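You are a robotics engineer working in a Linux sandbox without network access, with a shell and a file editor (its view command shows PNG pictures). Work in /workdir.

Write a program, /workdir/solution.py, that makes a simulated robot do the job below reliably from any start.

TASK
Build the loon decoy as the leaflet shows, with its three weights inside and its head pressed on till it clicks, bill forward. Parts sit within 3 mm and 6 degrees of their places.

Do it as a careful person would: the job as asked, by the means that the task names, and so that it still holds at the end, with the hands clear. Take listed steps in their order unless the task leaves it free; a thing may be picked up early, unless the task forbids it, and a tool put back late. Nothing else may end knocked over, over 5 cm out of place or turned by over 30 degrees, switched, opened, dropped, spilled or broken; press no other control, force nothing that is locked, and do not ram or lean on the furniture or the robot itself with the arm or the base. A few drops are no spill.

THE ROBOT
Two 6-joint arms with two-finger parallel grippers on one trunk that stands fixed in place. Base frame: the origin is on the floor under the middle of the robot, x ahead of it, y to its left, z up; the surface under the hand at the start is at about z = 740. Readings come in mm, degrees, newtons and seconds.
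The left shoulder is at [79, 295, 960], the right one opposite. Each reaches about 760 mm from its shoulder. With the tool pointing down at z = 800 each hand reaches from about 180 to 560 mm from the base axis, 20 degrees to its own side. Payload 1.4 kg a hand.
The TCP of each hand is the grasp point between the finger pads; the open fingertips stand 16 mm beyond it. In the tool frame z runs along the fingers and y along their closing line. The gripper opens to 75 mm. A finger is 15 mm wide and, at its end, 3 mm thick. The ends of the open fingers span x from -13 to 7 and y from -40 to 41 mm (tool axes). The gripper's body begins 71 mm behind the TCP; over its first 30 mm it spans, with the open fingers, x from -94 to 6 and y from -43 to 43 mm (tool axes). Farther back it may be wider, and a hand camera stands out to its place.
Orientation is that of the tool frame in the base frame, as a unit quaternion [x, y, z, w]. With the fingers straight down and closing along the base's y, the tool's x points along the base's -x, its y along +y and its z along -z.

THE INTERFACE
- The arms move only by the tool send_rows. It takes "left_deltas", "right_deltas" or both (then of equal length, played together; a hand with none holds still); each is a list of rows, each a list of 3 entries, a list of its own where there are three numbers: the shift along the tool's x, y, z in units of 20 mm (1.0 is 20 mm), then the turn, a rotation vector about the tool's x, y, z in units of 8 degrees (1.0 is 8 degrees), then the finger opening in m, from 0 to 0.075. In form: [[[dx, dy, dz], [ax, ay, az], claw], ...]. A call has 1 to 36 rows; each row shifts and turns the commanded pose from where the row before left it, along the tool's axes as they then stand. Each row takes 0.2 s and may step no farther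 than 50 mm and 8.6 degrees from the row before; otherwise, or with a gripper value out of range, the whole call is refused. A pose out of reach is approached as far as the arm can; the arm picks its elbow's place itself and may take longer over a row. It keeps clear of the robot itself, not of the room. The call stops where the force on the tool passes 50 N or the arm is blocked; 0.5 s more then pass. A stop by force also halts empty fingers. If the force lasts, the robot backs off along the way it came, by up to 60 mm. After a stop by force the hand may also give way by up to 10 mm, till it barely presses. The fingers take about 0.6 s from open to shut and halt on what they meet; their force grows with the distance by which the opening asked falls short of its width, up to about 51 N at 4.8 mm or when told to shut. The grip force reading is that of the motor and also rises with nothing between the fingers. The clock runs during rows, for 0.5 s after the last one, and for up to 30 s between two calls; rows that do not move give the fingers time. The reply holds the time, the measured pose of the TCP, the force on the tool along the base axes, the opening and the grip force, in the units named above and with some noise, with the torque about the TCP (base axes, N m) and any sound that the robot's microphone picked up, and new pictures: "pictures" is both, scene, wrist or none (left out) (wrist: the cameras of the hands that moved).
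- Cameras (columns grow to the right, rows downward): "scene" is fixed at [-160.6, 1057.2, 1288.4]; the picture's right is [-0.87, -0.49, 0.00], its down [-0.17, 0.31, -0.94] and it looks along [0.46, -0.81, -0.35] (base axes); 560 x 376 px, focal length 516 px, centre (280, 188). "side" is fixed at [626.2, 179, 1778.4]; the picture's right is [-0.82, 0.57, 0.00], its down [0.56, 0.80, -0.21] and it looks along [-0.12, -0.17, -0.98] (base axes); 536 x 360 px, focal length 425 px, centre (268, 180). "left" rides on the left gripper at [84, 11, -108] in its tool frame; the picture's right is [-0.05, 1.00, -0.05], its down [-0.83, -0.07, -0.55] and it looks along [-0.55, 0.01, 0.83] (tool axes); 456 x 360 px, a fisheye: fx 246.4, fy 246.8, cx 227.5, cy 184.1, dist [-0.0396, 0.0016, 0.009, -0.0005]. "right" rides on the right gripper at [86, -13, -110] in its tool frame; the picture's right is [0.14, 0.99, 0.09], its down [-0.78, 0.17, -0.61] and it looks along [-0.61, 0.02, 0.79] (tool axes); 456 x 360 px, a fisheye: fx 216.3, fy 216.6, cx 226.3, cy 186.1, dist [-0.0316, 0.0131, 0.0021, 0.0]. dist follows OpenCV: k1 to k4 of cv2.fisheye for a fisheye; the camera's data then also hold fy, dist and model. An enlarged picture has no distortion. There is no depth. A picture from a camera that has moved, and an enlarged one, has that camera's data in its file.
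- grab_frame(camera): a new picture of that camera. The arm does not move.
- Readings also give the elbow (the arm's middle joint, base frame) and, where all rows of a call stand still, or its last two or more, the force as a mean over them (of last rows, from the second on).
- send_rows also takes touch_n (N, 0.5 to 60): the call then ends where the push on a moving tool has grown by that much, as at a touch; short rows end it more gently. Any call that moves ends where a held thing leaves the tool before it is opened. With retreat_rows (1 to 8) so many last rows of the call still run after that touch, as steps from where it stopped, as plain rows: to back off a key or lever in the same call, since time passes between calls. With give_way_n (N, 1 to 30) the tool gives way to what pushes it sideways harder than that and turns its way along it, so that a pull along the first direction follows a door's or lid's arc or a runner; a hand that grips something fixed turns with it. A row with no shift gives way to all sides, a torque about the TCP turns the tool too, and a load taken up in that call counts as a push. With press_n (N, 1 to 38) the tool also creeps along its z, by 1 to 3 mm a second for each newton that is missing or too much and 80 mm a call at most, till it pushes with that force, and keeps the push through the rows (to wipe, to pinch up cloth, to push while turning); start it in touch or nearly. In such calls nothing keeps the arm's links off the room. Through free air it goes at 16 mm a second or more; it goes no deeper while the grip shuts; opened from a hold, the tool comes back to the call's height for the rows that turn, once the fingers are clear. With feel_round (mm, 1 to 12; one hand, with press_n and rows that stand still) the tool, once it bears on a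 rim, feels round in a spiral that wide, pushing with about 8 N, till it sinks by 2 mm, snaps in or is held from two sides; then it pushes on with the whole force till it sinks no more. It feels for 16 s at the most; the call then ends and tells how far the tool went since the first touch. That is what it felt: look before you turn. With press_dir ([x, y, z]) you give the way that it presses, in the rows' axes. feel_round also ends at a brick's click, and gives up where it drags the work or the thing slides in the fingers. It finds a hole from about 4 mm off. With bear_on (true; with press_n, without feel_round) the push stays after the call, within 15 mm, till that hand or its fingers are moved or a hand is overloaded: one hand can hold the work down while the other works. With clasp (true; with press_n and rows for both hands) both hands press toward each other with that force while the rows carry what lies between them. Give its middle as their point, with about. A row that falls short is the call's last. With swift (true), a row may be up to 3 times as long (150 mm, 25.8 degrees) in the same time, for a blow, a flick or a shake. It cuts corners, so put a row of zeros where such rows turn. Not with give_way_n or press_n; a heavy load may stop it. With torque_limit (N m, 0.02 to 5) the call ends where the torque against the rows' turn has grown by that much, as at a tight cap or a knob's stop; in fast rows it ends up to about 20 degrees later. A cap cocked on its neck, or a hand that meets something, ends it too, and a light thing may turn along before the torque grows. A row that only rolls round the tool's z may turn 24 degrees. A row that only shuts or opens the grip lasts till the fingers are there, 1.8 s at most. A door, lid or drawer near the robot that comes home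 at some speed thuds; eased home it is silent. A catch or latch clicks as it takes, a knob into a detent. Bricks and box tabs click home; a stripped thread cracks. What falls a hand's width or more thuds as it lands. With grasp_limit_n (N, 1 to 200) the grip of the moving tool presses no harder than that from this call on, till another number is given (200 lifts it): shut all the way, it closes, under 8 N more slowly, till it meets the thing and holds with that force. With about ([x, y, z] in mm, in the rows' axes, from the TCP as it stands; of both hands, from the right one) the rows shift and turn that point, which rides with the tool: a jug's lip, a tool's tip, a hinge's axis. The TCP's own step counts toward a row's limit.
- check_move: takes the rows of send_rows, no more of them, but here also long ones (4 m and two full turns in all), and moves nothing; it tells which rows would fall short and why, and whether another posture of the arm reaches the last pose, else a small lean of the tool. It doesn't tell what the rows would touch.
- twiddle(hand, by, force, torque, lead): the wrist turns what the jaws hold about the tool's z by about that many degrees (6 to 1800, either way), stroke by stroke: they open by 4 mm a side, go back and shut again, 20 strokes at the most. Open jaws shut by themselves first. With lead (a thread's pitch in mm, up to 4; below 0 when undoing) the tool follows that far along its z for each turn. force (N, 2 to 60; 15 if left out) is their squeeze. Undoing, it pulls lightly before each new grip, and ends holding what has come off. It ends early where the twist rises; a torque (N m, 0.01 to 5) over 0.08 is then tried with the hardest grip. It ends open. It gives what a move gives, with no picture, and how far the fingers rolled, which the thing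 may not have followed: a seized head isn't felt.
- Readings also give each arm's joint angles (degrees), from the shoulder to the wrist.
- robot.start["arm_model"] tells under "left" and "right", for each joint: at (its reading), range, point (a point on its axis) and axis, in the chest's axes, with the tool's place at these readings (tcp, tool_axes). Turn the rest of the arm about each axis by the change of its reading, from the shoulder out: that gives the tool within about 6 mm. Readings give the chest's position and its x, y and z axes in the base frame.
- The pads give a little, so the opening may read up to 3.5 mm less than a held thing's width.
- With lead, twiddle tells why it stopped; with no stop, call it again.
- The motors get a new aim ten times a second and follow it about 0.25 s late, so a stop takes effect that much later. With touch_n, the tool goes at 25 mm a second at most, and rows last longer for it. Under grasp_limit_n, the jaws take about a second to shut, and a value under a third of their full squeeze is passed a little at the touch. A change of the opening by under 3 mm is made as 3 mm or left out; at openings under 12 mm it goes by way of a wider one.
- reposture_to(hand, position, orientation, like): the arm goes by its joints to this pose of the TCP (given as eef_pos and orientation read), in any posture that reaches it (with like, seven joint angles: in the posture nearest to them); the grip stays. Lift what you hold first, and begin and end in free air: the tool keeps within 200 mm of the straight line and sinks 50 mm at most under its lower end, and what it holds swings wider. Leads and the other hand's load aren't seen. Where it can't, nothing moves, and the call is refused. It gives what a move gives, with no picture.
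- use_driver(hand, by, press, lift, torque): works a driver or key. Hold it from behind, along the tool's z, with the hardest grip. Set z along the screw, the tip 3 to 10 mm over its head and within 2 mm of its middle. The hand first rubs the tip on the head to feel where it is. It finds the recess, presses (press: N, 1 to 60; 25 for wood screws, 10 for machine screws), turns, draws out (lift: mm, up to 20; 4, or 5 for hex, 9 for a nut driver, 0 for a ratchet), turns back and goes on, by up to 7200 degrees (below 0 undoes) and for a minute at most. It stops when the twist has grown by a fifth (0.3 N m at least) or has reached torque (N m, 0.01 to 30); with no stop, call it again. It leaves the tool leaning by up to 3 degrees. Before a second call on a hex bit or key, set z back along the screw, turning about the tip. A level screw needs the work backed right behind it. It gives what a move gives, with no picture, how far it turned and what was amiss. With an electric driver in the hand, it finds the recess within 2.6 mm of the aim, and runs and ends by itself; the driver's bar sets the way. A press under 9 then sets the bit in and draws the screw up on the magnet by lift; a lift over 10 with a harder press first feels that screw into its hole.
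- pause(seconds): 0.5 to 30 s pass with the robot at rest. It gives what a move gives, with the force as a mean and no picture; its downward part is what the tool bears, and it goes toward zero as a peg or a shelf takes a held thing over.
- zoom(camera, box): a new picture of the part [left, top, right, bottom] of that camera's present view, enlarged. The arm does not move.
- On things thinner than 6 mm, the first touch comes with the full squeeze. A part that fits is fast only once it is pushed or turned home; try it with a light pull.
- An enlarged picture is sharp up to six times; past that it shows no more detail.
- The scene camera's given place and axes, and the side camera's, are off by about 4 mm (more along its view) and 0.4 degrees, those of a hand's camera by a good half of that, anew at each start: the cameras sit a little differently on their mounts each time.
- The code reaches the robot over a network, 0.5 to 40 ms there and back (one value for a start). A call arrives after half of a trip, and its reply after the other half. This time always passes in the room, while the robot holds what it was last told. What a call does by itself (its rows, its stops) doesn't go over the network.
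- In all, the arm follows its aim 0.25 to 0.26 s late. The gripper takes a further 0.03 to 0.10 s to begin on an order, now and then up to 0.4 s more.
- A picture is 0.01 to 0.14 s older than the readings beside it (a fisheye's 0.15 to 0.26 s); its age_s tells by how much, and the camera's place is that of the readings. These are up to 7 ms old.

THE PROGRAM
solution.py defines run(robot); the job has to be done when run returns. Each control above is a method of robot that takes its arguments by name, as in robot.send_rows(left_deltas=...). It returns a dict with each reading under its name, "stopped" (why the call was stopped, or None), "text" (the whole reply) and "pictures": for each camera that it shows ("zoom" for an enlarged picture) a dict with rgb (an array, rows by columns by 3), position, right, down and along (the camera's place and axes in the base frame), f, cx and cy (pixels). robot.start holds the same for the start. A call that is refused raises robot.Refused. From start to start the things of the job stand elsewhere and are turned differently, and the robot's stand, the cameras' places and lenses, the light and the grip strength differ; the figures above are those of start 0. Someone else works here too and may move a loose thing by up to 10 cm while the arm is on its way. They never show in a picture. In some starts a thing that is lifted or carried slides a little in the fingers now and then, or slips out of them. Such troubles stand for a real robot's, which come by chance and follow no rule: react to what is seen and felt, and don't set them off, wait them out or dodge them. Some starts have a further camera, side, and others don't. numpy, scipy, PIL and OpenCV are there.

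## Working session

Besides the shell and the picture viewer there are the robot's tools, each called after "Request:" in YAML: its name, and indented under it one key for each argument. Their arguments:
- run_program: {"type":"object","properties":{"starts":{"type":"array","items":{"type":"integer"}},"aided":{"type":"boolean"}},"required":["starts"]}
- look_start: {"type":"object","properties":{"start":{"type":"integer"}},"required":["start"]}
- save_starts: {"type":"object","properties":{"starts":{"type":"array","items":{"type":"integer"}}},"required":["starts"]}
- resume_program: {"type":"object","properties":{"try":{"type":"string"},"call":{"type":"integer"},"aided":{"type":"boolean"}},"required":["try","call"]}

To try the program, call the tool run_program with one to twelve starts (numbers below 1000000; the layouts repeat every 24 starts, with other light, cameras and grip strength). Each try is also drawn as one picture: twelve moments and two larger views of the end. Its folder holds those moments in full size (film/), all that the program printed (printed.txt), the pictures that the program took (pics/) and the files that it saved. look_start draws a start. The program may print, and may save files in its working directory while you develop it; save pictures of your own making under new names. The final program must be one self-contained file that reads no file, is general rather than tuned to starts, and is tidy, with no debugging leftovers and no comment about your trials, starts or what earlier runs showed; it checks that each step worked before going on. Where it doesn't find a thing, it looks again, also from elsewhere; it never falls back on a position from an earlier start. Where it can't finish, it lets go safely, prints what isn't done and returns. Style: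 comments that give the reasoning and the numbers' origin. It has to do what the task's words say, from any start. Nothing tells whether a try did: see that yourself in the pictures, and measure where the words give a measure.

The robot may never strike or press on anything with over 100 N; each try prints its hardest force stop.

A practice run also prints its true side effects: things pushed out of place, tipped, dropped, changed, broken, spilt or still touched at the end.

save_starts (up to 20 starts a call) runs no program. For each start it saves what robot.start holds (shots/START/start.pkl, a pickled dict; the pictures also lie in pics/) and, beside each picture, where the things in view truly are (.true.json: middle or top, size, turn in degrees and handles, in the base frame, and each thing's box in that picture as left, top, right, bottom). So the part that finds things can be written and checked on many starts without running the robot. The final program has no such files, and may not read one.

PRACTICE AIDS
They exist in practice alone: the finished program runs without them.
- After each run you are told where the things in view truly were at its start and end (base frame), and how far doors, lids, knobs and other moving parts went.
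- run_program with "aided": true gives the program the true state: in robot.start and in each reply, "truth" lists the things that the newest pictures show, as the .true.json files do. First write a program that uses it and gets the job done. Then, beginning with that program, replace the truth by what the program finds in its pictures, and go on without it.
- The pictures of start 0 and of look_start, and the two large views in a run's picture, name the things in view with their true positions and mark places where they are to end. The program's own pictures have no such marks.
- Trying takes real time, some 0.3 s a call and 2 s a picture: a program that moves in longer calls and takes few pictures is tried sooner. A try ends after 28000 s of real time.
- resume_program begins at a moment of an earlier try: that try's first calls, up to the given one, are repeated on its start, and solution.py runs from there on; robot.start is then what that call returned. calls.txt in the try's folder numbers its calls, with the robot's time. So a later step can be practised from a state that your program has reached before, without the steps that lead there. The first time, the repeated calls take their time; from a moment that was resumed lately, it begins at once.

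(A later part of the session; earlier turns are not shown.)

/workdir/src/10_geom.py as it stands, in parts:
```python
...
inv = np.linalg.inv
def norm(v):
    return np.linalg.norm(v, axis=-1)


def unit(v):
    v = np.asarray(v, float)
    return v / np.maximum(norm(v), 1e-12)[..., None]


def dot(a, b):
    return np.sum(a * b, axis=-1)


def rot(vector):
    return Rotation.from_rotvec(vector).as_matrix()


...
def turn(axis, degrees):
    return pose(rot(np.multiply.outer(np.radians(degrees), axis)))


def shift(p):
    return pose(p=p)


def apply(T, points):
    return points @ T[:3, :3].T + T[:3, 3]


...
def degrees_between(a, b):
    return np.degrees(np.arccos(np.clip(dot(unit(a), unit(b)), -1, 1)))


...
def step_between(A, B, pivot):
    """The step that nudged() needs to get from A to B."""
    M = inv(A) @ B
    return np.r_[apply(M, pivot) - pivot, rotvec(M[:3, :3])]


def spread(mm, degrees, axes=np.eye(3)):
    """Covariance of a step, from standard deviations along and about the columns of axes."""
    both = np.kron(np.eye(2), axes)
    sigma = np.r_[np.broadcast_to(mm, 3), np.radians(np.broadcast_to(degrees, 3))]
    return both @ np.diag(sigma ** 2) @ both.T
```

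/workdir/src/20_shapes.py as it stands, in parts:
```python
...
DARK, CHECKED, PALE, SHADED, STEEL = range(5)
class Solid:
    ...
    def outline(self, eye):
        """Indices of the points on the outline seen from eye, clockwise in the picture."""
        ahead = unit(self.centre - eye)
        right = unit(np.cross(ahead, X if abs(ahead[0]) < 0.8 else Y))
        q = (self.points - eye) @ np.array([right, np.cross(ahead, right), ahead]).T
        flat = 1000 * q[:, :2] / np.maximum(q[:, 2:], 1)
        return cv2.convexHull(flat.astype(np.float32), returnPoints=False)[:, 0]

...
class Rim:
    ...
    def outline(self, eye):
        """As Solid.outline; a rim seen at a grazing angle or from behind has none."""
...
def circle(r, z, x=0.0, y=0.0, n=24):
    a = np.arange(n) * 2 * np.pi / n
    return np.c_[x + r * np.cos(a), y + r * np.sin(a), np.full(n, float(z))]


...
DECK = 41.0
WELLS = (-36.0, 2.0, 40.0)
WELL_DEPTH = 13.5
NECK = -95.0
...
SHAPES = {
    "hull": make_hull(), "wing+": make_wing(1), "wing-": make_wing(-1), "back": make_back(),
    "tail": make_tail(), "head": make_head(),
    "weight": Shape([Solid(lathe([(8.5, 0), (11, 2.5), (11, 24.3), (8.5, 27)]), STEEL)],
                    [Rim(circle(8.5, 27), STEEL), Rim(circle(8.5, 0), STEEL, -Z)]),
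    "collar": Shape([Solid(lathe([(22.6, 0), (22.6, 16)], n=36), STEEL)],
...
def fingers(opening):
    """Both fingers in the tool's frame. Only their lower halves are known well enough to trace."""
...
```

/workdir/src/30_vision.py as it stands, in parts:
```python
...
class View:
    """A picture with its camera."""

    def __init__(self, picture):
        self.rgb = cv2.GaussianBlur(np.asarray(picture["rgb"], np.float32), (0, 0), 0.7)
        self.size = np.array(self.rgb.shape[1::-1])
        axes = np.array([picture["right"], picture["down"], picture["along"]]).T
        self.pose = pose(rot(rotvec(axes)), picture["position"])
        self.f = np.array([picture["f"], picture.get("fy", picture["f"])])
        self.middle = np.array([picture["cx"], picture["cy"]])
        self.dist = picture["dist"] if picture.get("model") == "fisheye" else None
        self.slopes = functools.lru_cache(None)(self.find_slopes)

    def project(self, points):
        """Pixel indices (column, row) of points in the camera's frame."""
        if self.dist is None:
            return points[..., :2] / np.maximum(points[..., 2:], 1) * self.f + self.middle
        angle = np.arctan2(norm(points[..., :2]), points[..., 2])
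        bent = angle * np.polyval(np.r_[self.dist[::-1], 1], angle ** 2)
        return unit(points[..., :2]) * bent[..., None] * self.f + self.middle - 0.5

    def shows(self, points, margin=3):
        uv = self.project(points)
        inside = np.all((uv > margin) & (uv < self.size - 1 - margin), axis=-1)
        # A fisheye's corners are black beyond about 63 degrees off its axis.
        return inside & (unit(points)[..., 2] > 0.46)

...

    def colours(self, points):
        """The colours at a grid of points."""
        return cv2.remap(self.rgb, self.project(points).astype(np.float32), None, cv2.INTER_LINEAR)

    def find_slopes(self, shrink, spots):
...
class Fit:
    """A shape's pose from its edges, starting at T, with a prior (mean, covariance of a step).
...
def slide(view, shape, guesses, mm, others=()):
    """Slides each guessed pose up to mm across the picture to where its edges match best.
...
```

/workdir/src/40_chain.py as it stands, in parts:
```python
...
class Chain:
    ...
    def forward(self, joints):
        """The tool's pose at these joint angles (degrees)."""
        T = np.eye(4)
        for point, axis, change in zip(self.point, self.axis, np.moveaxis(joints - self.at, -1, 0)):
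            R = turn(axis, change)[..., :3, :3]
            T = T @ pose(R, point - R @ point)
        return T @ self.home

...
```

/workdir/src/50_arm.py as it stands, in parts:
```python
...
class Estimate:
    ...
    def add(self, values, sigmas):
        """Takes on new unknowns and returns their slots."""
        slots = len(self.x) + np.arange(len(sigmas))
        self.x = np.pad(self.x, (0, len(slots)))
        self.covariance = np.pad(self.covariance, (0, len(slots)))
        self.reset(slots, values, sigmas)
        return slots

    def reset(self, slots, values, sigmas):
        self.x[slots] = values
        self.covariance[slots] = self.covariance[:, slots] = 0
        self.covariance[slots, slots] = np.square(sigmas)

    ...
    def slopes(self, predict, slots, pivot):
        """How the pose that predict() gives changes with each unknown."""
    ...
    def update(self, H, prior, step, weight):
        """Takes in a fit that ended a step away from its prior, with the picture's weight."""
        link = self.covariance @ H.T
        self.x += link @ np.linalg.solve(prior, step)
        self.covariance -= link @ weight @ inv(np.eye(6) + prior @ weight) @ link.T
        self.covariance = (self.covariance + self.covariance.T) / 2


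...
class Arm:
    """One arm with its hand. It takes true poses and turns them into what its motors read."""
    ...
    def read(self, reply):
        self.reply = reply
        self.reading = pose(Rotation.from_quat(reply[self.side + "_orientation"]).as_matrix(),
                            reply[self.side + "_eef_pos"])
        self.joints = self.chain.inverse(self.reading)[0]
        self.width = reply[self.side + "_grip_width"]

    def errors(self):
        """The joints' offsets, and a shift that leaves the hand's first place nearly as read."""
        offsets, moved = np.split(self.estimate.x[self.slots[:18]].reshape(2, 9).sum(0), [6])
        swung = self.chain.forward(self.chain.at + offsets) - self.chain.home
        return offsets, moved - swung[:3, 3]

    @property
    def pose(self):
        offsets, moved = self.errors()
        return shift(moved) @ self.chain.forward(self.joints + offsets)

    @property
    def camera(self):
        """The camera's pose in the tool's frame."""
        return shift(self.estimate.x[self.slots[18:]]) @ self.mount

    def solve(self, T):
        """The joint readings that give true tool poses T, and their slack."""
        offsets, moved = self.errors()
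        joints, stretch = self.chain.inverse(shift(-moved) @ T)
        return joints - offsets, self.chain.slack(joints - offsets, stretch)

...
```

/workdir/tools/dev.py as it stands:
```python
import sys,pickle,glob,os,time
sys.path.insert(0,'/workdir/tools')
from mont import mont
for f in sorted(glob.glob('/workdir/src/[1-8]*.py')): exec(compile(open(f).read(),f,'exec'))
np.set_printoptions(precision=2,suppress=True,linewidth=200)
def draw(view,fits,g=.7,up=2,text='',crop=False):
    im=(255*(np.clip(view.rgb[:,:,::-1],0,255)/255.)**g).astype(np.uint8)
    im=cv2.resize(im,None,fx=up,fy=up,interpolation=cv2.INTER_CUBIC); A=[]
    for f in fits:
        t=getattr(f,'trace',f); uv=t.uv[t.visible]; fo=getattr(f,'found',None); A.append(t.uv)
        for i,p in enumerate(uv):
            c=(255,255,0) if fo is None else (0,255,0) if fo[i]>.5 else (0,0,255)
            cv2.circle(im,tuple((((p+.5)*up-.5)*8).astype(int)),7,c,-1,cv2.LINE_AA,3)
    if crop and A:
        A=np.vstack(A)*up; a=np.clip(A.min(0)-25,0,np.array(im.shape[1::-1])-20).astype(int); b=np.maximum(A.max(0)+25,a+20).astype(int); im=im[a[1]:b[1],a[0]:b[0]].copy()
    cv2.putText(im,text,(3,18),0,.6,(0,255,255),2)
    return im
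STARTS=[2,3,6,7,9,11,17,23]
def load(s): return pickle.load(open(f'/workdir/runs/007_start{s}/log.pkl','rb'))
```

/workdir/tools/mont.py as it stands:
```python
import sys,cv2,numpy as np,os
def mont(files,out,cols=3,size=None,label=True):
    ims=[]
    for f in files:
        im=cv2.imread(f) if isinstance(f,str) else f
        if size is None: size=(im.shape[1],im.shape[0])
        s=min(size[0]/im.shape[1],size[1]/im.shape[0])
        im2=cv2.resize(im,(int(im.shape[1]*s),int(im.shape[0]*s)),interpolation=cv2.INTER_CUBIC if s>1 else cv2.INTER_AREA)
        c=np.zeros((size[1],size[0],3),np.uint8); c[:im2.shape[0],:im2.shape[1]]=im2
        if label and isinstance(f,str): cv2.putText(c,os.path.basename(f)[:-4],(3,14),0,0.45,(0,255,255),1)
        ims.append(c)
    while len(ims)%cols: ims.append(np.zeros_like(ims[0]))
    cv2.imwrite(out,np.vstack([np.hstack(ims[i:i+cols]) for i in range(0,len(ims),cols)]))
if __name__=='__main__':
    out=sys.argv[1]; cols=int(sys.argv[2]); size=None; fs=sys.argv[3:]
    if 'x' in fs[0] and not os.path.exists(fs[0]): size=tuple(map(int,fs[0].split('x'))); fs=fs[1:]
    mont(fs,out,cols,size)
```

Request:
run_program:
  starts: [0,5,6,12,13,21,23,25]
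  aided: true

```text
start 0: the program ran to its end; ended at 54 s after 20 calls; force stops 0; side effects: none; picture: runs/011_start0/film.png
truly, at the start (base frame, mm): decoy hull middle [494.0, 25.0, 779.0], turned -78.0 degrees; decoy wing middle [533.0, 248.0, 753.0], turned -87.0 degrees; decoy wing middle [456.0, 269.0, 753.0], turned -89.0 degrees; ballast weight middle [661.0, -61.0, 754.0], turned -153.0 degrees; ballast weight middle [394.0, -62.0, 754.0], turned 166.0 degrees; ballast weight middle [437.0, -219.0, 754.0], turned -114.0 degrees; decoy back middle [642.0, 107.0, 763.0], turned 110.0 degrees; decoy tail middle [330.0, 114.0, 753.0], turned -16.0 degrees; striped collar middle [384.0, 23.0, 748.0], turned 132.0 degrees; decoy head middle [650.0, -184.0, 754.0], turned -126.0 degrees; reel rung middle [416.0, 420.0, 771.0], turned -91.0 degrees; reel rung middle [500.0, 391.0, 771.0], turned -50.0 degrees; reel rung middle [395.0, 483.0, 771.0], turned -94.0 degrees; reel rung middle [514.0, 474.0, 771.0], turned -99.0 degrees; reel knob middle [583.0, 482.0, 751.0], turned -118.0 degrees
truly, at the end (base frame, mm): decoy hull middle [494.0, 25.0, 779.0], turned -78.0 degrees; decoy wing middle [533.0, 248.0, 753.0], turned -87.0 degrees; decoy wing middle [456.0, 269.0, 753.0], turned -89.0 degrees; ballast weight middle [661.0, -61.0, 754.0], turned -153.0 degrees; ballast weight middle [394.0, -62.0, 754.0], turned 166.0 degrees; ballast weight middle [437.0, -219.0, 754.0], turned -114.0 degrees; decoy back middle [642.0, 107.0, 763.0], turned 110.0 degrees; decoy tail middle [330.0, 114.0, 753.0], turned -16.0 degrees; striped collar middle [384.0, 23.0, 748.0], turned 132.0 degrees; decoy head middle [650.0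, -184.0, 754.0], turned -126.0 degrees; reel rung middle [395.0, 483.0, 771.0], turned -94.0 degrees; reel rung middle [416.0, 420.0, 771.0], turned -91.0 degrees; reel wall plate middle [488.0, 653.0, 804.0], turned -84.0 degrees

start 5: the program ran to its end; ended at 53 s after 20 calls; force stops 0; side effects: none; picture: runs/011_start5/film.png
truly, at the start (base frame, mm): decoy hull middle [502.0, -134.0, 772.0], turned -117.0 degrees; decoy wing middle [598.0, 103.0, 745.0], turned -91.0 degrees; decoy wing middle [501.0, 98.0, 745.0], turned -99.0 degrees; ballast weight middle [197.0, -406.0, 747.0], turned -148.0 degrees; ballast weight middle [277.0, -151.0, 747.0], turned 175.0 degrees; ballast weight middle [619.0, -365.0, 747.0], turned 180.0 degrees; decoy back middle [400.0, 70.0, 756.0], turned -68.0 degrees; decoy tail middle [641.0, -172.0, 745.0], turned 167.0 degrees; striped collar middle [484.0, -511.0, 741.0], turned -77.0 degrees; decoy head middle [514.0, -432.0, 746.0], turned 169.0 degrees; reel rung middle [563.0, 365.0, 763.0], turned -116.0 degrees; reel rung middle [533.0, 255.0, 763.0], turned -156.0 degrees; reel rung middle [613.0, 371.0, 763.0], turned -129.0 degrees; reel rung middle [629.0, 205.0, 763.0], turned -102.0 degrees
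truly, at the end (base frame, mm): decoy hull middle [502.0, -134.0, 772.0], turned -117.0 degrees; decoy wing middle [598.0, 103.0, 745.0], turned -91.0 degrees; decoy wing middle [501.0, 98.0, 745.0], turned -99.0 degrees; ballast weight middle [197.0, -406.0, 747.0], turned -148.0 degrees; ballast weight middle [277.0, -151.0, 747.0], turned 175.0 degrees; ballast weight middle [619.0, -365.0, 747.0], turned 180.0 degrees; decoy back middle [400.0, 70.0, 756.0], turned -68.0 degrees; decoy tail middle [641.0, -172.0, 745.0], turned 167.0 degrees; striped collar middle [484.0, -511.0, 741.0], turned -77.0 degrees; decoy head middle [514.0, -432.0, 746.0], turned 169.0 degrees

start 6: the program ran to its end; ended at 52 s after 20 calls; force stops 0; side effects: none; picture: runs/011_start6/film.png
truly, at the start (base frame, mm): decoy hull middle [474.0, -246.0, 772.0], turned -120.0 degrees; decoy wing middle [567.0, -19.0, 746.0], turned -82.0 degrees; decoy wing middle [379.0, 66.0, 746.0], turned -128.0 degrees; ballast weight middle [604.0, -358.0, 747.0], turned 165.0 degrees; ballast weight middle [330.0, -309.0, 747.0], turned -53.0 degrees; ballast weight middle [274.0, -274.0, 747.0], turned 126.0 degrees; decoy back middle [648.0, -65.0, 756.0], turned 77.0 degrees; decoy tail middle [484.0, -488.0, 746.0], turned -22.0 degrees; striped collar middle [325.0, -171.0, 742.0], turned 115.0 degrees; decoy head middle [260.0, -398.0, 747.0], turned -32.0 degrees; reel rung middle [437.0, 311.0, 764.0], turned -145.0 degrees; reel rung middle [552.0, 307.0, 764.0], turned -149.0 degrees; reel rung middle [536.0, 262.0, 764.0], turned -160.0 degrees; reel wall plate middle [603.0, 466.0, 797.0], turned -138.0 degrees; reel rung middle [594.0, 187.0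, 764.0], turned -108.0 degrees; decoy leaflet middle [734.0, -345.0, 866.0], turned -106.0 degrees
truly, at the end (base frame, mm): decoy hull middle [474.0, -246.0, 772.0], turned -120.0 degrees; decoy wing middle [567.0, -19.0, 746.0], turned -82.0 degrees; decoy wing middle [379.0, 66.0, 746.0], turned -128.0 degrees; ballast weight middle [604.0, -358.0, 747.0], turned 165.0 degrees; ballast weight middle [330.0, -309.0, 747.0], turned -53.0 degrees; ballast weight middle [274.0, -274.0, 747.0], turned 126.0 degrees; decoy back middle [648.0, -65.0, 756.0], turned 77.0 degrees; decoy tail middle [484.0, -488.0, 746.0], turned -22.0 degrees; striped collar middle [325.0, -171.0, 742.0], turned 115.0 degrees; decoy head middle [260.0, -398.0, 747.0], turned -32.0 degrees

start 12: the program ran to its end; ended at 55 s after 20 calls; force stops 0; side effects: none; picture: runs/011_start12/film.png
truly, at the start (base frame, mm): decoy hull middle [550.0, -207.0, 785.0], turned -110.0 degrees; decoy wing middle [672.0, 97.0, 758.0], turned -100.0 degrees; decoy wing middle [540.0, 89.0, 758.0], turned -123.0 degrees; ballast weight middle [485.0, -566.0, 759.0], turned -10.0 degrees; ballast weight middle [387.0, -407.0, 759.0], turned 1.0 degrees; ballast weight middle [344.0, -500.0, 759.0], turned 141.0 degrees; decoy back middle [423.0, -183.0, 769.0], turned -103.0 degrees; decoy tail middle [681.0, -222.0, 758.0], turned -97.0 degrees; striped collar middle [311.0, -253.0, 754.0], turned 60.0 degrees; decoy head middle [618.0, -490.0, 759.0], turned 105.0 degrees; reel rung middle [554.0, 277.0, 776.0], turned -79.0 degrees
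truly, at the end (base frame, mm): decoy hull middle [550.0, -207.0, 785.0], turned -110.0 degrees; decoy wing middle [672.0, 97.0, 758.0], turned -100.0 degrees; decoy wing middle [540.0, 89.0, 758.0], turned -123.0 degrees; ballast weight middle [485.0, -566.0, 759.0], turned -10.0 degrees; ballast weight middle [387.0, -407.0, 759.0], turned 1.0 degrees; ballast weight middle [344.0, -500.0, 759.0], turned 141.0 degrees; decoy back middle [423.0, -183.0, 769.0], turned -103.0 degrees; decoy tail middle [681.0, -222.0, 758.0], turned -97.0 degrees; striped collar middle [311.0, -253.0, 754.0], turned 60.0 degrees; decoy head middle [618.0, -490.0, 759.0], turned 105.0 degrees

start 13: the program ran to its end; ended at 52 s after 20 calls; force stops 0; side effects: none; picture: runs/011_start13/film.png
truly, at the start (base frame, mm): decoy hull middle [441.0, 41.0, 772.0], turned -156.0 degrees; decoy wing middle [505.0, 371.0, 746.0], turned -66.0 degrees; decoy wing middle [339.0, 201.0, 746.0], turned -130.0 degrees; ballast weight middle [304.0, 42.0, 747.0], turned 79.0 degrees; ballast weight middle [431.0, -57.0, 747.0], turned 35.0 degrees; ballast weight middle [423.0, -207.0, 747.0], turned 149.0 degrees; decoy back middle [588.0, 269.0, 756.0], turned -67.0 degrees; decoy tail middle [587.0, -98.0, 745.0], turned 68.0 degrees; striped collar middle [331.0, -114.0, 741.0], turned -69.0 degrees; decoy head middle [529.0, -308.0, 746.0], turned 142.0 degrees; reel rung middle [357.0, 467.0, 764.0], turned -47.0 degrees; reel rung middle [501.0, 476.0, 764.0], turned -78.0 degrees; reel rung middle [430.0, 542.0, 764.0], turned -74.0 degrees
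truly, at the end (base frame, mm): decoy hull middle [441.0, 41.0, 772.0], turned -156.0 degrees; decoy wing middle [505.0, 371.0, 746.0], turned -66.0 degrees; decoy wing middle [339.0, 201.0, 746.0], turned -130.0 degrees; ballast weight middle [304.0, 42.0, 747.0], turned 79.0 degrees; ballast weight middle [431.0, -57.0, 747.0], turned 35.0 degrees; ballast weight middle [423.0, -207.0, 747.0], turned 149.0 degrees; decoy back middle [588.0, 269.0, 756.0], turned -67.0 degrees; decoy tail middle [587.0, -98.0, 745.0], turned 68.0 degrees; striped collar middle [331.0, -114.0, 741.0], turned -69.0 degrees; decoy head middle [529.0, -308.0, 746.0], turned 142.0 degrees; reel rung middle [357.0, 467.0, 764.0], turned -47.0 degrees; reel rung middle [411.0, 618.0, 764.0], turned -144.0 degrees; reel rung middle [430.0, 542.0, 764.0], turned -74.0 degrees; reel wall plate middle [423.0, 788.0, 796.0], turned -51.0 degrees; reel rung middle [501.0, 476.0, 764.0], turned -78.0 degrees

start 21: the program ran to its end; ended at 54 s after 20 calls; force stops 0; side effects: none; picture: runs/011_start21/film.png
truly, at the start (base frame, mm): decoy hull middle [476.0, -83.0, 773.0], turned -98.0 degrees; decoy wing middle [557.0, 138.0, 747.0], turned -91.0 degrees; decoy wing middle [466.0, 194.0, 747.0], turned -124.0 degrees; ballast weight middle [354.0, -246.0, 748.0], turned 84.0 degrees; ballast weight middle [360.0, -75.0, 748.0], turned 80.0 degrees; ballast weight middle [234.0, -222.0, 748.0], turned 87.0 degrees; decoy back middle [388.0, 142.0, 757.0], turned 87.0 degrees; decoy tail middle [652.0, 53.0, 746.0], turned -118.0 degrees; striped collar middle [478.0, -326.0, 742.0], turned -134.0 degrees; decoy head middle [432.0, -471.0, 747.0],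 turned -69.0 degrees; reel rung middle [459.0, 338.0, 765.0], turned -128.0 degrees; reel rung middle [552.0, 336.0, 765.0], turned -54.0 degrees; reel rung middle [488.0, 412.0, 765.0], turned -51.0 degrees
truly, at the end (base frame, mm): decoy hull middle [476.0, -83.0, 773.0], turned -98.0 degrees; decoy wing middle [557.0, 138.0, 747.0], turned -91.0 degrees; decoy wing middle [466.0, 194.0, 747.0], turned -124.0 degrees; ballast weight middle [354.0, -246.0, 748.0], turned 84.0 degrees; ballast weight middle [360.0, -75.0, 748.0], turned 80.0 degrees; ballast weight middle [234.0, -222.0, 748.0], turned 87.0 degrees; decoy back middle [388.0, 142.0, 757.0], turned 87.0 degrees; decoy tail middle [652.0, 53.0, 746.0], turned -118.0 degrees; striped collar middle [478.0, -326.0, 742.0], turned -134.0 degrees; decoy head middle [432.0, -471.0, 747.0], turned -69.0 degrees; reel rung middle [488.0, 412.0, 765.0], turned -51.0 degrees; reel rung middle [459.0, 338.0, 765.0], turned -128.0 degrees

start 23: the program ran to its end; ended at 52 s after 20 calls; force stops 0; side effects: none; picture: runs/011_start23/film.png
truly, at the start (base frame, mm): decoy hull middle [378.0, -51.0, 786.0], turned -92.0 degrees; decoy wing middle [730.0, 198.0, 760.0], turned -96.0 degrees; decoy wing middle [556.0, 221.0, 760.0], turned -78.0 degrees; ballast weight middle [710.0, -158.0, 761.0], turned 100.0 degrees; ballast weight middle [550.0, -409.0, 761.0], turned -32.0 degrees; ballast weight middle [516.0, -281.0, 761.0], turned -29.0 degrees; decoy back middle [530.0, -3.0, 770.0], turned -105.0 degrees; decoy tail middle [661.0, 18.0, 760.0], turned 168.0 degrees; striped collar middle [469.0, -253.0, 756.0], turned 132.0 degrees; decoy head middle [669.0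, -346.0, 761.0], turned 134.0 degrees; reel rung middle [488.0, 414.0, 778.0], turned -97.0 degrees; reel rung middle [487.0, 464.0, 778.0], turned -94.0 degrees; reel rung middle [588.0, 452.0, 778.0], turned -67.0 degrees; reel rung middle [642.0, 354.0, 778.0], turned -52.0 degrees
truly, at the end (base frame, mm): decoy hull middle [378.0, -51.0, 786.0], turned -92.0 degrees; decoy wing middle [730.0, 198.0, 760.0], turned -96.0 degrees; decoy wing middle [556.0, 221.0, 760.0], turned -78.0 degrees; ballast weight middle [710.0, -158.0, 761.0], turned 100.0 degrees; ballast weight middle [550.0, -409.0, 761.0], turned -32.0 degrees; ballast weight middle [516.0, -281.0, 761.0], turned -29.0 degrees; decoy back middle [530.0, -3.0, 770.0], turned -105.0 degrees; decoy tail middle [661.0, 18.0, 760.0], turned 168.0 degrees; striped collar middle [469.0, -253.0, 756.0], turned 132.0 degrees; decoy head middle [669.0, -346.0, 761.0], turned 134.0 degrees; reel rung middle [487.0, 464.0, 778.0], turned -94.0 degrees; reel rung middle [488.0, 414.0, 778.0], turned -97.0 degrees

start 25: the program ran to its end; ended at 52 s after 20 calls; force stops 0; side effects: none; picture: runs/011_start25/film.png
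truly, at the start (base frame, mm): decoy hull middle [370.0, -114.0, 783.0], turned -140.0 degrees; decoy wing middle [530.0, 161.0, 757.0], turned -86.0 degrees; decoy wing middle [409.0, 121.0, 757.0], turned -99.0 degrees; ballast weight middle [570.0, -338.0, 758.0], turned -172.0 degrees; ballast weight middle [601.0, -277.0, 758.0], turned -68.0 degrees; ballast weight middle [283.0, -308.0, 758.0], turned -86.0 degrees; decoy back middle [615.0, -21.0, 767.0], turned -109.0 degrees; decoy tail middle [581.0, -170.0, 757.0], turned 102.0 degrees; striped collar middle [245.0, -444.0, 753.0], turned 154.0 degrees; decoy head middle [506.0, -439.0, 758.0], turned 0.0 degrees; reel rung middle [432.0, 389.0, 775.0], turned -107.0 degrees; reel rung middle [457.0, 352.0, 775.0], turned -144.0 degrees; reel wall plate middle [506.0, 504.0, 808.0], turned -111.0 degrees; reel rung middle [597.0, 355.0, 775.0], turned -64.0 degrees; reel rung middle [587.0, 244.0, 775.0], turned -110.0 degrees; axle spacer middle [652.0, 450.0, 752.0], turned -111.0 degrees
truly, at the end (base frame, mm): decoy hull middle [370.0, -114.0, 783.0], turned -140.0 degrees; decoy wing middle [530.0, 161.0, 757.0], turned -86.0 degrees; decoy wing middle [409.0, 121.0, 757.0], turned -99.0 degrees; ballast weight middle [570.0, -338.0, 758.0], turned -172.0 degrees; ballast weight middle [601.0, -277.0, 758.0], turned -68.0 degrees; ballast weight middle [283.0, -308.0, 758.0], turned -86.0 degrees; decoy back middle [615.0, -21.0, 767.0], turned -109.0 degrees; decoy tail middle [581.0, -170.0, 757.0], turned 102.0 degrees; striped collar middle [245.0, -444.0, 753.0], turned 154.0 degrees; decoy head middle [506.0, -439.0, 758.0], turned 0.0 degrees; reel rung middle [432.0, 389.0, 775.0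], turned -107.0 degrees; reel rung middle [457.0, 352.0, 775.0], turned -144.0 degrees; reel wall plate middle [506.0, 504.0, 808.0], turned -111.0 degrees
```

```bash
cd /workdir && cat > /tmp/a.py <<'EOF'
exec(open('/workdir/tools/dev.py').read())
ims=[]
for s in (0,6,13,23):
    L=pickle.load(open(f'/workdir/runs/011_start{s}/log.pkl','rb'))
    for side,sp,c,r in L['views']: ims.append(draw(View(r['pictures'][side]),[],g=.9,up=1,text=f'{s} {sp} {c}'))
mont(ims[:25],'/workdir/v/a.png',5,(400,316))
EOF
python3 /tmp/a.py
```

```text
(no output)
```

View /workdir/v/a.png

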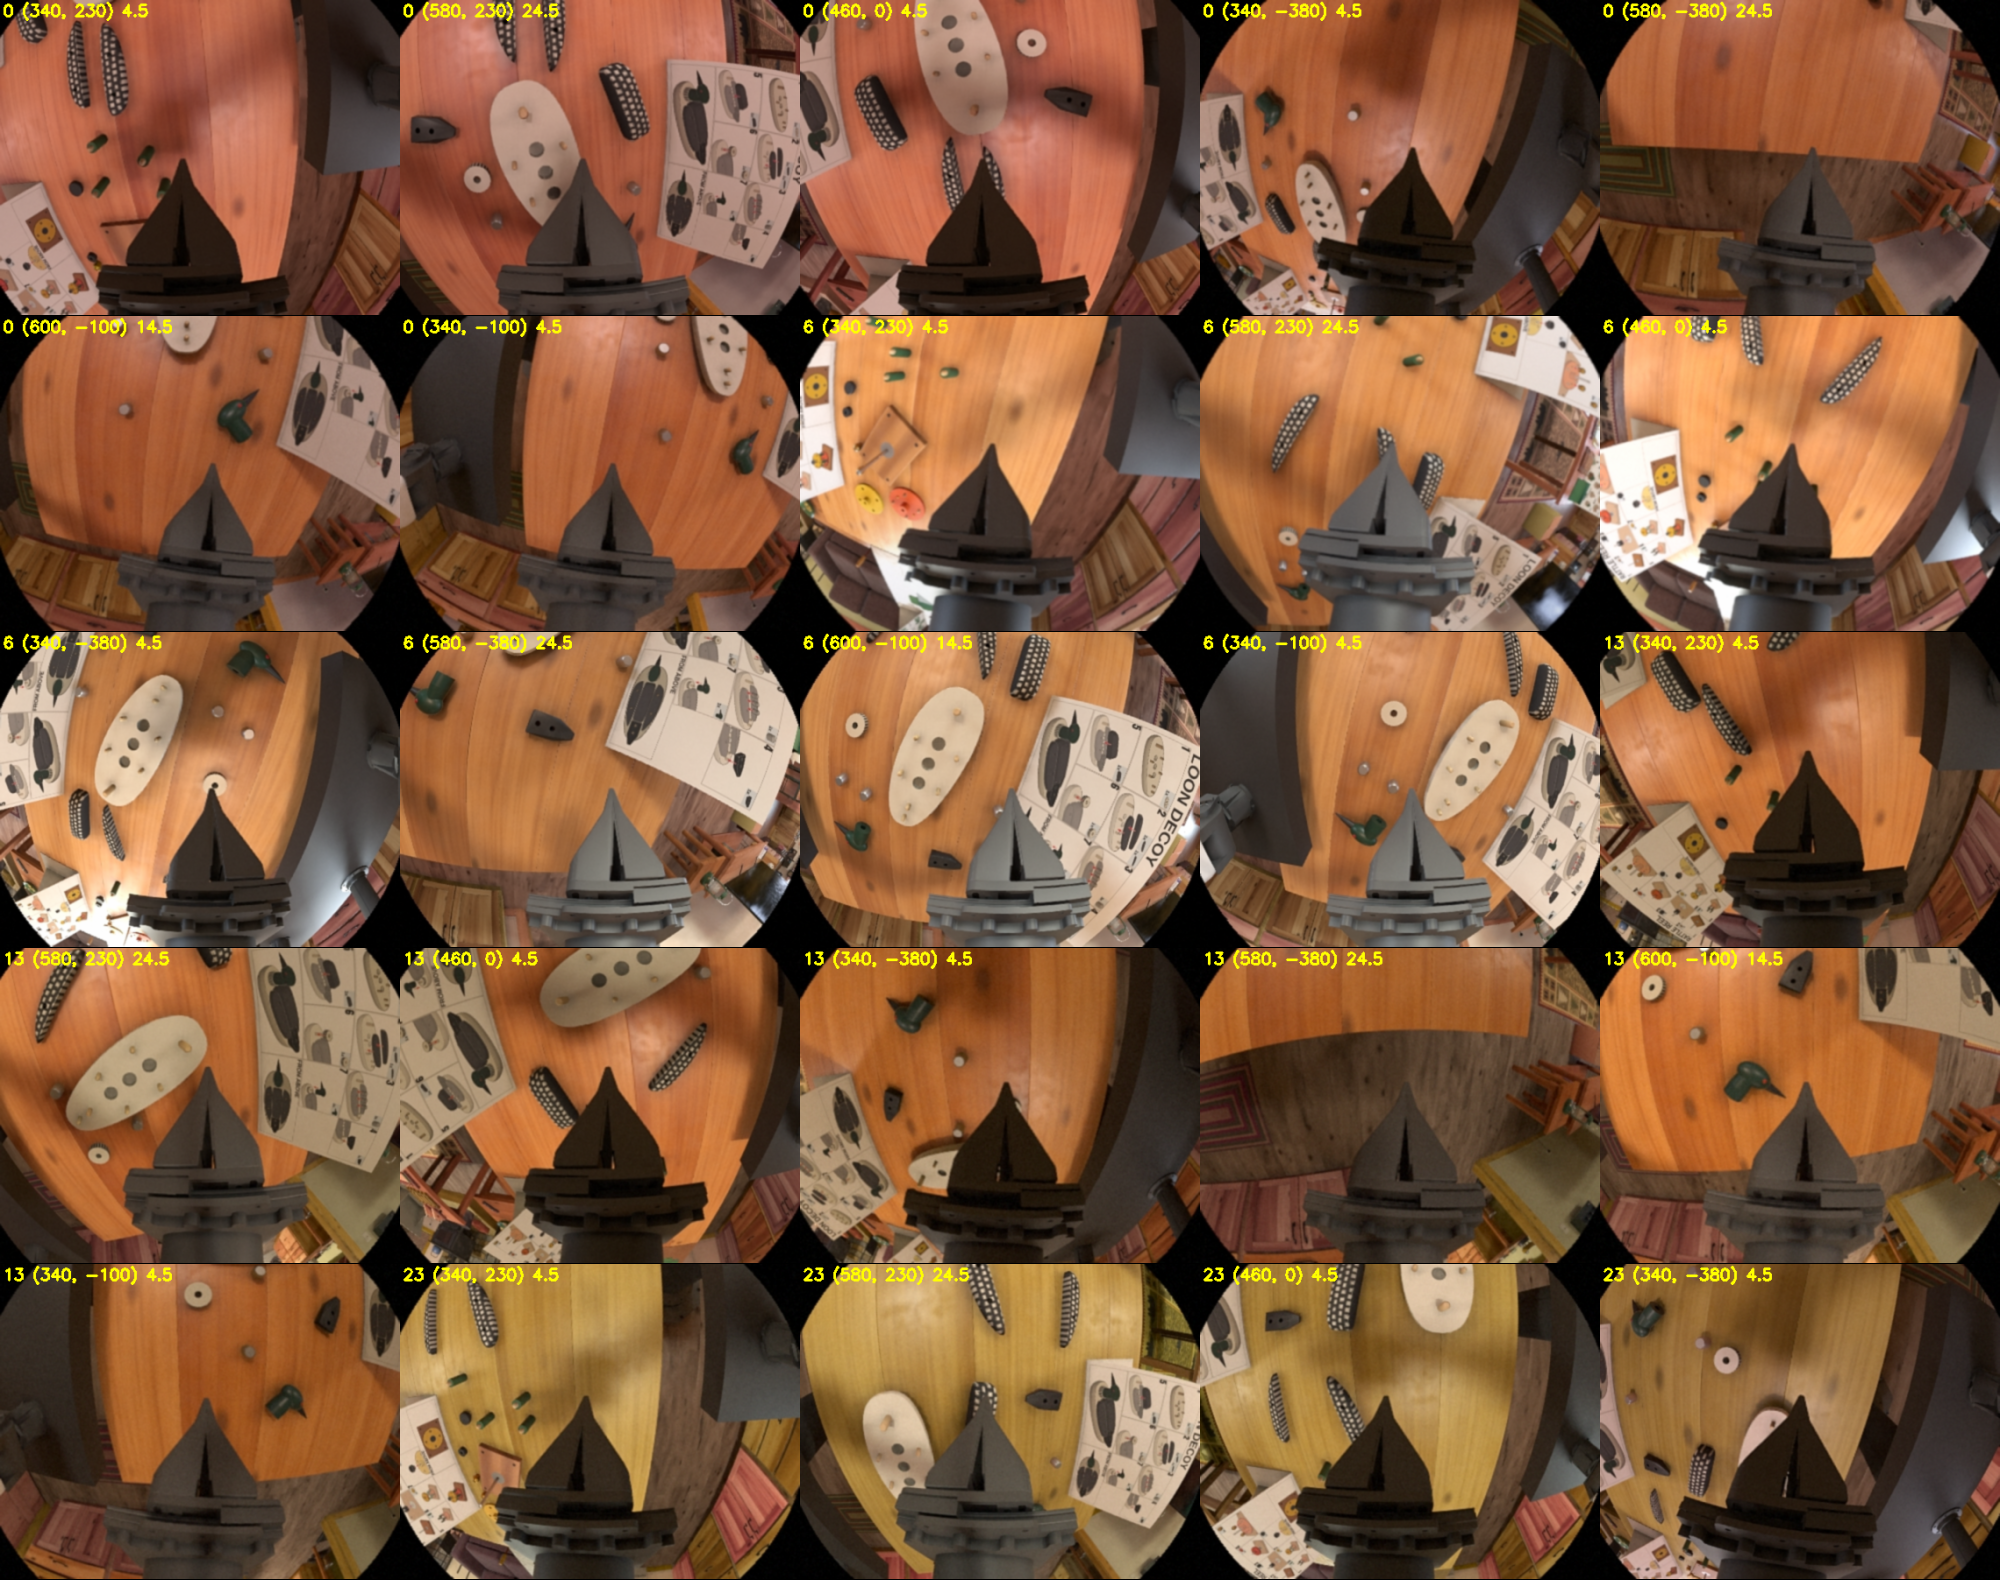

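```bash
cd /workdir
python3 - <<'EOF'
p='src/50_arm.py'; s=open(p).read()
s=s.replace('''    @property
    def pose(self):
        offsets, moved = self.errors()
        return shift(moved) @ self.chain.forward(self.joints + offsets)
''','''    def pose_at(self, joints):
        offsets, moved = self.errors()
        return shift(moved) @ self.chain.forward(joints + offsets)

    @property
    def pose(self):
        return self.pose_at(self.joints)
''')
open(p,'w').write(s)
p='src/30_vision.py'; s=open(p).read()
s=s.replace('''    def colours(self, points):
        """The colours at a grid of points."""
        return cv2.remap(self.rgb, self.project(points).astype(np.float32), None, cv2.INTER_LINEAR)
''','''    def sample(self, image, points):
        """The values that an image of this view has at a grid of points."""
        return cv2.remap(image, self.project(points).astype(np.float32), None, cv2.INTER_LINEAR,
                         borderMode=cv2.BORDER_REPLICATE)

    def cover(self, others):
        """A mask of the pixels that shapes hide, given as (shape, pose), and of the corners."""
        rim = self.project(circle(1.9, 1, n=72))
        mask = cv2.fillPoly(np.ones(self.size[::-1], np.uint8), [rim.astype(np.int32)], 0)
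        for shape, T in others:
            for solid in shape.solids:
                loop = apply(T, solid.points[solid.outline(inv(T)[:3, 3])])
                loop = np.linspace(loop, np.roll(loop, -1, 0), 4, axis=1).reshape(-1, 3)
                if loop[:, 2].min() > 0:
                    cv2.fillPoly(mask, [np.rint(self.project(loop)).astype(np.int32)], 1)
        return cv2.dilate(mask, np.ones((7, 7), np.uint8))

    def without(self, others):
        """This view with those shapes painted over in the colours round them."""
        rgb = cv2.inpaint(np.uint8(self.picture["rgb"]), self.cover(others), 3, cv2.INPAINT_TELEA)
        return View(dict(self.picture, rgb=rgb))
''')
s=s.replace('''    def __init__(self, picture):
''','''    def __init__(self, picture):
        self.picture = picture
''')
open(p,'w').write(s)
EOF
cat > src/55_kit.py <<'EOF'
# ---------------------------------------------------------------------------
# The kit: how each part may lie, where it belongs and how it can be held.
# ---------------------------------------------------------------------------
DOWN = turn(Y, 180)  # the tool pointing down, with its camera toward -x
PAD = shift([0, 0, 10])  # the middle of the pads' ends in the tool's frame


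def lying(shape, up):
    """The pose of a shape that lies on the origin with this direction of its own up."""
    up = unit(up)
    T = turn(unit(np.cross(up, Z) + 1e-9 * X), degrees_between(up, Z))
    points = apply(T, shape.points)
    low, high = points.min(0), points.max(0)
    return shift(-np.r_[(low + high)[:2] / 2, low[2]]) @ T


def pinches(xs, zs, yaws, tilts=range(-25, 56, 5)):
    """Tool poses in a part's frame, with the pads at (x, 0, z). Tilts lower the camera's side."""
    x, z, yaw, tilt = np.array(list(itertools.product(xs, zs, yaws, tilts)), float).T
    return shift(np.c_[x, 0 * x, z]) @ turn(Z, yaw) @ turn(Y, -tilt) @ DOWN @ inv(PAD)


class Kind:
    """A kind of part.

    ups lists its directions that may be up when it lies free, the usual one first; it looks the
    same after a turn by period degrees. It is width mm thick where it is held, and meets its peg
    or well entry mm above its seat.
    """

    def __init__(self, name, ups, period, width=0, entry=0, grasps=None):
        self.name, self.shape = name, SHAPES[name]
        self.rests = [lying(self.shape, up) for up in ups]
        self.period, self.width, self.entry, self.grasps = period, width, entry, grasps
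        self.dark = self.shape.solids[0].tone in (DARK, CHECKED)


ROUND = 15  # the period that stands for a round part
HULL = Kind("hull", [Z], 360)
WINGS = [Kind(name, [Z, side * Y, -Z, -side * Y], 360, 32, 18,
              pinches((-40, -25, -10, 5), (9.5, 12.5), (0, 180)))
         for name, side in (("wing+", 1), ("wing-", -1))]
WEIGHT = Kind("weight", [Z, X], ROUND, 22, WELL_DEPTH, pinches([0], (18, 21.5), [0]))
TAIL = Kind("tail", [Z, Y, -Y, [-0.06, 0, -1], X], 360, 38.7, 18,
            pinches((-22, -12, -2), (10, 13, 16), (0, 180)))
BACK = Kind("back", [Z, Y, -Z], 180, 41.4, 25, pinches((-30, -15, 0, 15, 30), (30, 32.5), [0]))
COLLAR = Kind("collar", [Z, X], ROUND, 45.2, 36, pinches([0], (9.5, 12.5), [0]))
HEAD = Kind("head", [[0.215, 0.976, 0.035], [0.215, -0.976, 0.035], Z], 360, 38, 20,
            pinches([-2], (30, 42), (0, 180)))

# The leaflet's steps after the hull, with each part's seat in the hull's frame.
STEPS = ([(WINGS[0], (14.9, 39.5, DECK)), (WINGS[1], (14.9, -39.5, DECK))]
         + [(WEIGHT, (x, 0, DECK - WELL_DEPTH)) for x in WELLS]
         + [(TAIL, (110.2, 0, DECK)), (BACK, (2, 0, DECK)), (COLLAR, (NECK, 0, DECK)),
            (HEAD, (NECK, 0, DECK + 16))])


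EOF
cat > src/60_world.py <<'EOF'
# ---------------------------------------------------------------------------
# The things on the table, and how they are found and followed.
# ---------------------------------------------------------------------------
class Table:
    def __init__(self, estimate):
        self.estimate, self.slots = estimate, estimate.add(740, [7])

    @property
    def pose(self):
        return shift(Z * self.estimate.x[self.slots])


class Thing:
    """A part. Its pose is told from its carrier: table, arm or decoy; None while it is lost."""

    def __init__(self, kind, estimate):
        self.kind, self.shape, self.estimate = kind, kind.shape, estimate
        self.slots, self.carrier = estimate.add(0, np.zeros(6)), None

    def put(self, carrier, T, mm, degrees):
        self.carrier, self.nominal = carrier, T
        self.estimate.reset(self.slots, 0, np.zeros(6))
        self.doubt(mm, degrees)

    def doubt(self, mm, degrees):
        sigmas = np.r_[np.broadcast_to(mm, 3), np.broadcast_to(degrees, 3)]
        self.estimate.covariance[self.slots, self.slots] += sigmas ** 2

    @property
    def local(self):
        moved, turned = np.split(self.estimate.x[self.slots], 2)
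        return pose(rot(np.radians(turned)) @ self.nominal[:3, :3], self.nominal[:3, 3] + moved)

    @property
    def pose(self):
        return self.carrier.pose @ self.local


class Sighting(Fit):
    """A fit of a thing in a picture from an arm's hand, near where the thing is expected."""

    def __init__(self, world, arm, view, thing, mm=0, turns=(0,)):
        def predict():
            return inv(arm.pose @ arm.camera) @ thing.pose

        self.estimate, shape, mean = world.estimate, thing.shape, predict()
        slots = np.unique(np.r_[arm.slots, thing.slots, thing.carrier.slots, world.table.slots])
        self.slopes = self.estimate.slopes(predict, slots, shape.centre)
        self.prior = self.slopes @ self.estimate.covariance @ self.slopes.T + spread(0.3, 0.25)
        others, guess = world.others(arm, thing), mean
        if mm:
            guess = slide(view, shape, mean @ turn(thing.pose[2, :3], turns), mm, others)[0][1]
        super().__init__(view, shape, guess, (mean, self.prior), others, (6, 4, 2, 2))
        self.step = step_between(mean, self.pose, shape.centre)
        self.surprise = np.sqrt(self.step @ np.linalg.solve(self.prior, self.step))

    def accept(self):
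        self.estimate.update(self.slopes, self.prior, self.step, self.weight)


# A grid over all of the table that the arms reach.
CELL = 5.0
GRID = np.moveaxis(np.mgrid[120:860:CELL, -760:700:CELL, 0:1], 0, -1)[:, :, 0]
FLAT = np.array([1, 1, 0.005]), np.array([0.03, 0.03, 1])  # how a thing on the table can be off


class World:
    def __init__(self, robot):
        self.estimate = Estimate()
        self.table = Table(self.estimate)
        self.arms = [Arm(robot, side, self.estimate) for side in ("left", "right")]
        self.decoy = Thing(HULL, self.estimate)
        self.things = [self.decoy] + [Thing(kind, self.estimate) for kind, _ in STEPS]

    def known(self, but=None):
        return [thing for thing in self.things if thing.carrier and thing is not but]

    def others(self, arm, but=None):
        """The hand and the known things, as (shape, pose in the frame of the hand's camera)."""
        eye = inv(arm.pose @ arm.camera)
        return ([(fingers(round(arm.width)), inv(arm.camera))]
                + [(thing.shape, eye @ thing.pose) for thing in self.known(but)])

    def blobs(self, arm, view, kind):
        """Places on the table that are darker or paler than their surroundings, as kind is."""
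        height = apply(kind.rests[0], kind.shape.centre)[2]
        eye = inv(arm.pose @ arm.camera) @ self.table.pose
        points = apply(eye, GRID + height * Z)
        red, _, blue = np.moveaxis(np.log(view.sample(view.rgb, points) + 8), -1, 0)
        sign = -cv2.erode(red, np.ones((3, 3))) if kind.dark else blue - red
        size = min(kind.shape.radius / 3, 14 if kind.dark else 35) / CELL
        blob = ndimage.gaussian_filter(sign, size) - ndimage.gaussian_filter(sign, 2.5 * size)
        steep = dot(unit(points), eye[:3, 2]) < -0.6
        top = (blob == ndimage.maximum_filter(blob, 7)) & view.shows(points) & steep
        top &= blob > (0.06 if kind.dark else 0.02)
        return GRID[top][np.argsort(-blob[top])][:int(3 + 400 / kind.shape.radius)]

    def candidates(self, arm, view, kind, rests):
        """Poses on the table in which a part of this kind may be lying, the likeliest first."""
        others, eye = self.others(arm), inv(arm.pose @ arm.camera) @ self.table.pose
        bare, slid, fits = view.without(others), [], []
        for place in self.blobs(arm, bare, kind):
            for rest in rests:
                period = kind.period if abs(rest[2, 2]) > 0.9 else 360
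                yaws = np.arange(0, period, 10 if kind.shape.radius > 70 else 15)
                slid += slide(bare, kind.shape, eye @ shift(place) @ turn(Z, yaws) @ rest,
                              min(kind.shape.radius * 0.7, 55))[:3]
        for score, T in sorted(slid, key=lambda pair: -pair[0])[:8 * len(rests)]:
            if score > 0.2:
                loose = spread([20, 20, 12], [2, 2, 10], (inv(T) @ eye)[:3, :3])
                fits.append(Fit(view, kind.shape, T, (T, loose), others, (4, 3, 2)))
        fits = [fit for fit in fits if fit.support > 0.6 and fit.shown > 0.6]
        return sorted(fits, key=lambda fit: -fit.support)


EOF
cat > tools/search_test.py <<'EOF'
exec(open('/workdir/tools/dev.py').read())
class R: pass
ims=[]
for s in map(int,sys.argv[1:]):
    L=pickle.load(open(f'/workdir/runs/011_start{s}/log.pkl','rb')); r=R(); r.start=L['start']; W=World(r); t0=time.time(); res={}
    for side,sp,c,rep in L['views']:
        a=W.arms[side=='right']; a.read(rep); v=View(rep['pictures'][side]); bad=[]
        for k in (HULL,*WINGS,WEIGHT,TAIL,BACK,COLLAR,HEAD):
            seen=[]
            for f in W.candidates(a,v,k,k.rests[:1]):
                p=apply(a.pose@a.camera@f.pose,k.shape.centre)
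                if any(norm(p-q)<25 for q in seen): continue
                seen.append(p); t=min(L['truth'],key=lambda t:norm(np.array(t['centre'][:2])-p[:2])); ok=k.name[:4] in t['name'] and norm(np.array(t['centre'][:2])-p[:2])<40
                res.setdefault(k.name,[{},[]]); (res[k.name][0].setdefault(tuple(t['centre']),[]) if ok else res[k.name][1]).append(int(f.support*99))
                if not ok and f.support>.8: bad.append(f)
        if bad: ims.append(draw(v,bad,text=str(s)))
    print('start',s,round(time.time()-t0))
    for k,(g,b) in res.items(): print('  ',k,list(g.values()),'false',sorted(b)[::-1][:8],len(b))
if ims: mont(ims[:9],'/workdir/v/a.png',3,(600,474))
EOF
OMP_NUM_THREADS=1 python3 tools/search_test.py 0 13 23
```

```text
start 0 54
   weight [[95, 84, 88, 79, 79], [84, 90, 77, 72], [84, 73, 83]] false [81, 77, 75, 73, 71, 68, 68, 68] 19
   hull [[99, 96]] false [] 0
   wing+ [[97]] false [64, 61, 60] 3
   wing- [[77], [61]] false [] 0
   tail [[99, 59, 99]] false [64, 61] 2
   back [[99, 99]] false [71, 68, 61] 3
   collar [[93, 90]] false [] 0
   head [[96, 99, 91]] false [] 0
start 13 51
   wing+ [[87], [62, 65]] false [63, 61] 2
   wing- [[60], [97]] false [67, 65, 62, 61] 4
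   weight [[76, 89, 77], [69, 77], [82, 75, 75]] false [78, 77, 73, 72, 70, 70, 70, 70] 20
   back [[99, 99]] false [71, 64, 63, 61] 4
   hull [[96]] false [] 0
   collar [[96, 84, 99]] false [] 0
   tail [[99, 93, 92]] false [64] 1
   head [[83, 99, 94]] false [] 0
start 23 51
   wing- [[99, 97, 95], [66, 69]] false [65, 60] 2
   weight [[88, 77], [84, 76, 89], [79, 66, 68]] false [94, 93, 88, 81, 77, 77, 73, 70] 29
   hull [[78]] false [] 0
   wing+ [[97, 95], [67]] false [67, 65] 2
   tail [[99, 61, 94, 60]] false [] 0
   collar [[93, 89, 94]] false [65] 1
   back [[93]] false [73, 65, 62] 3
   head [[81, 75, 91, 96, 76]] false [] 0
```

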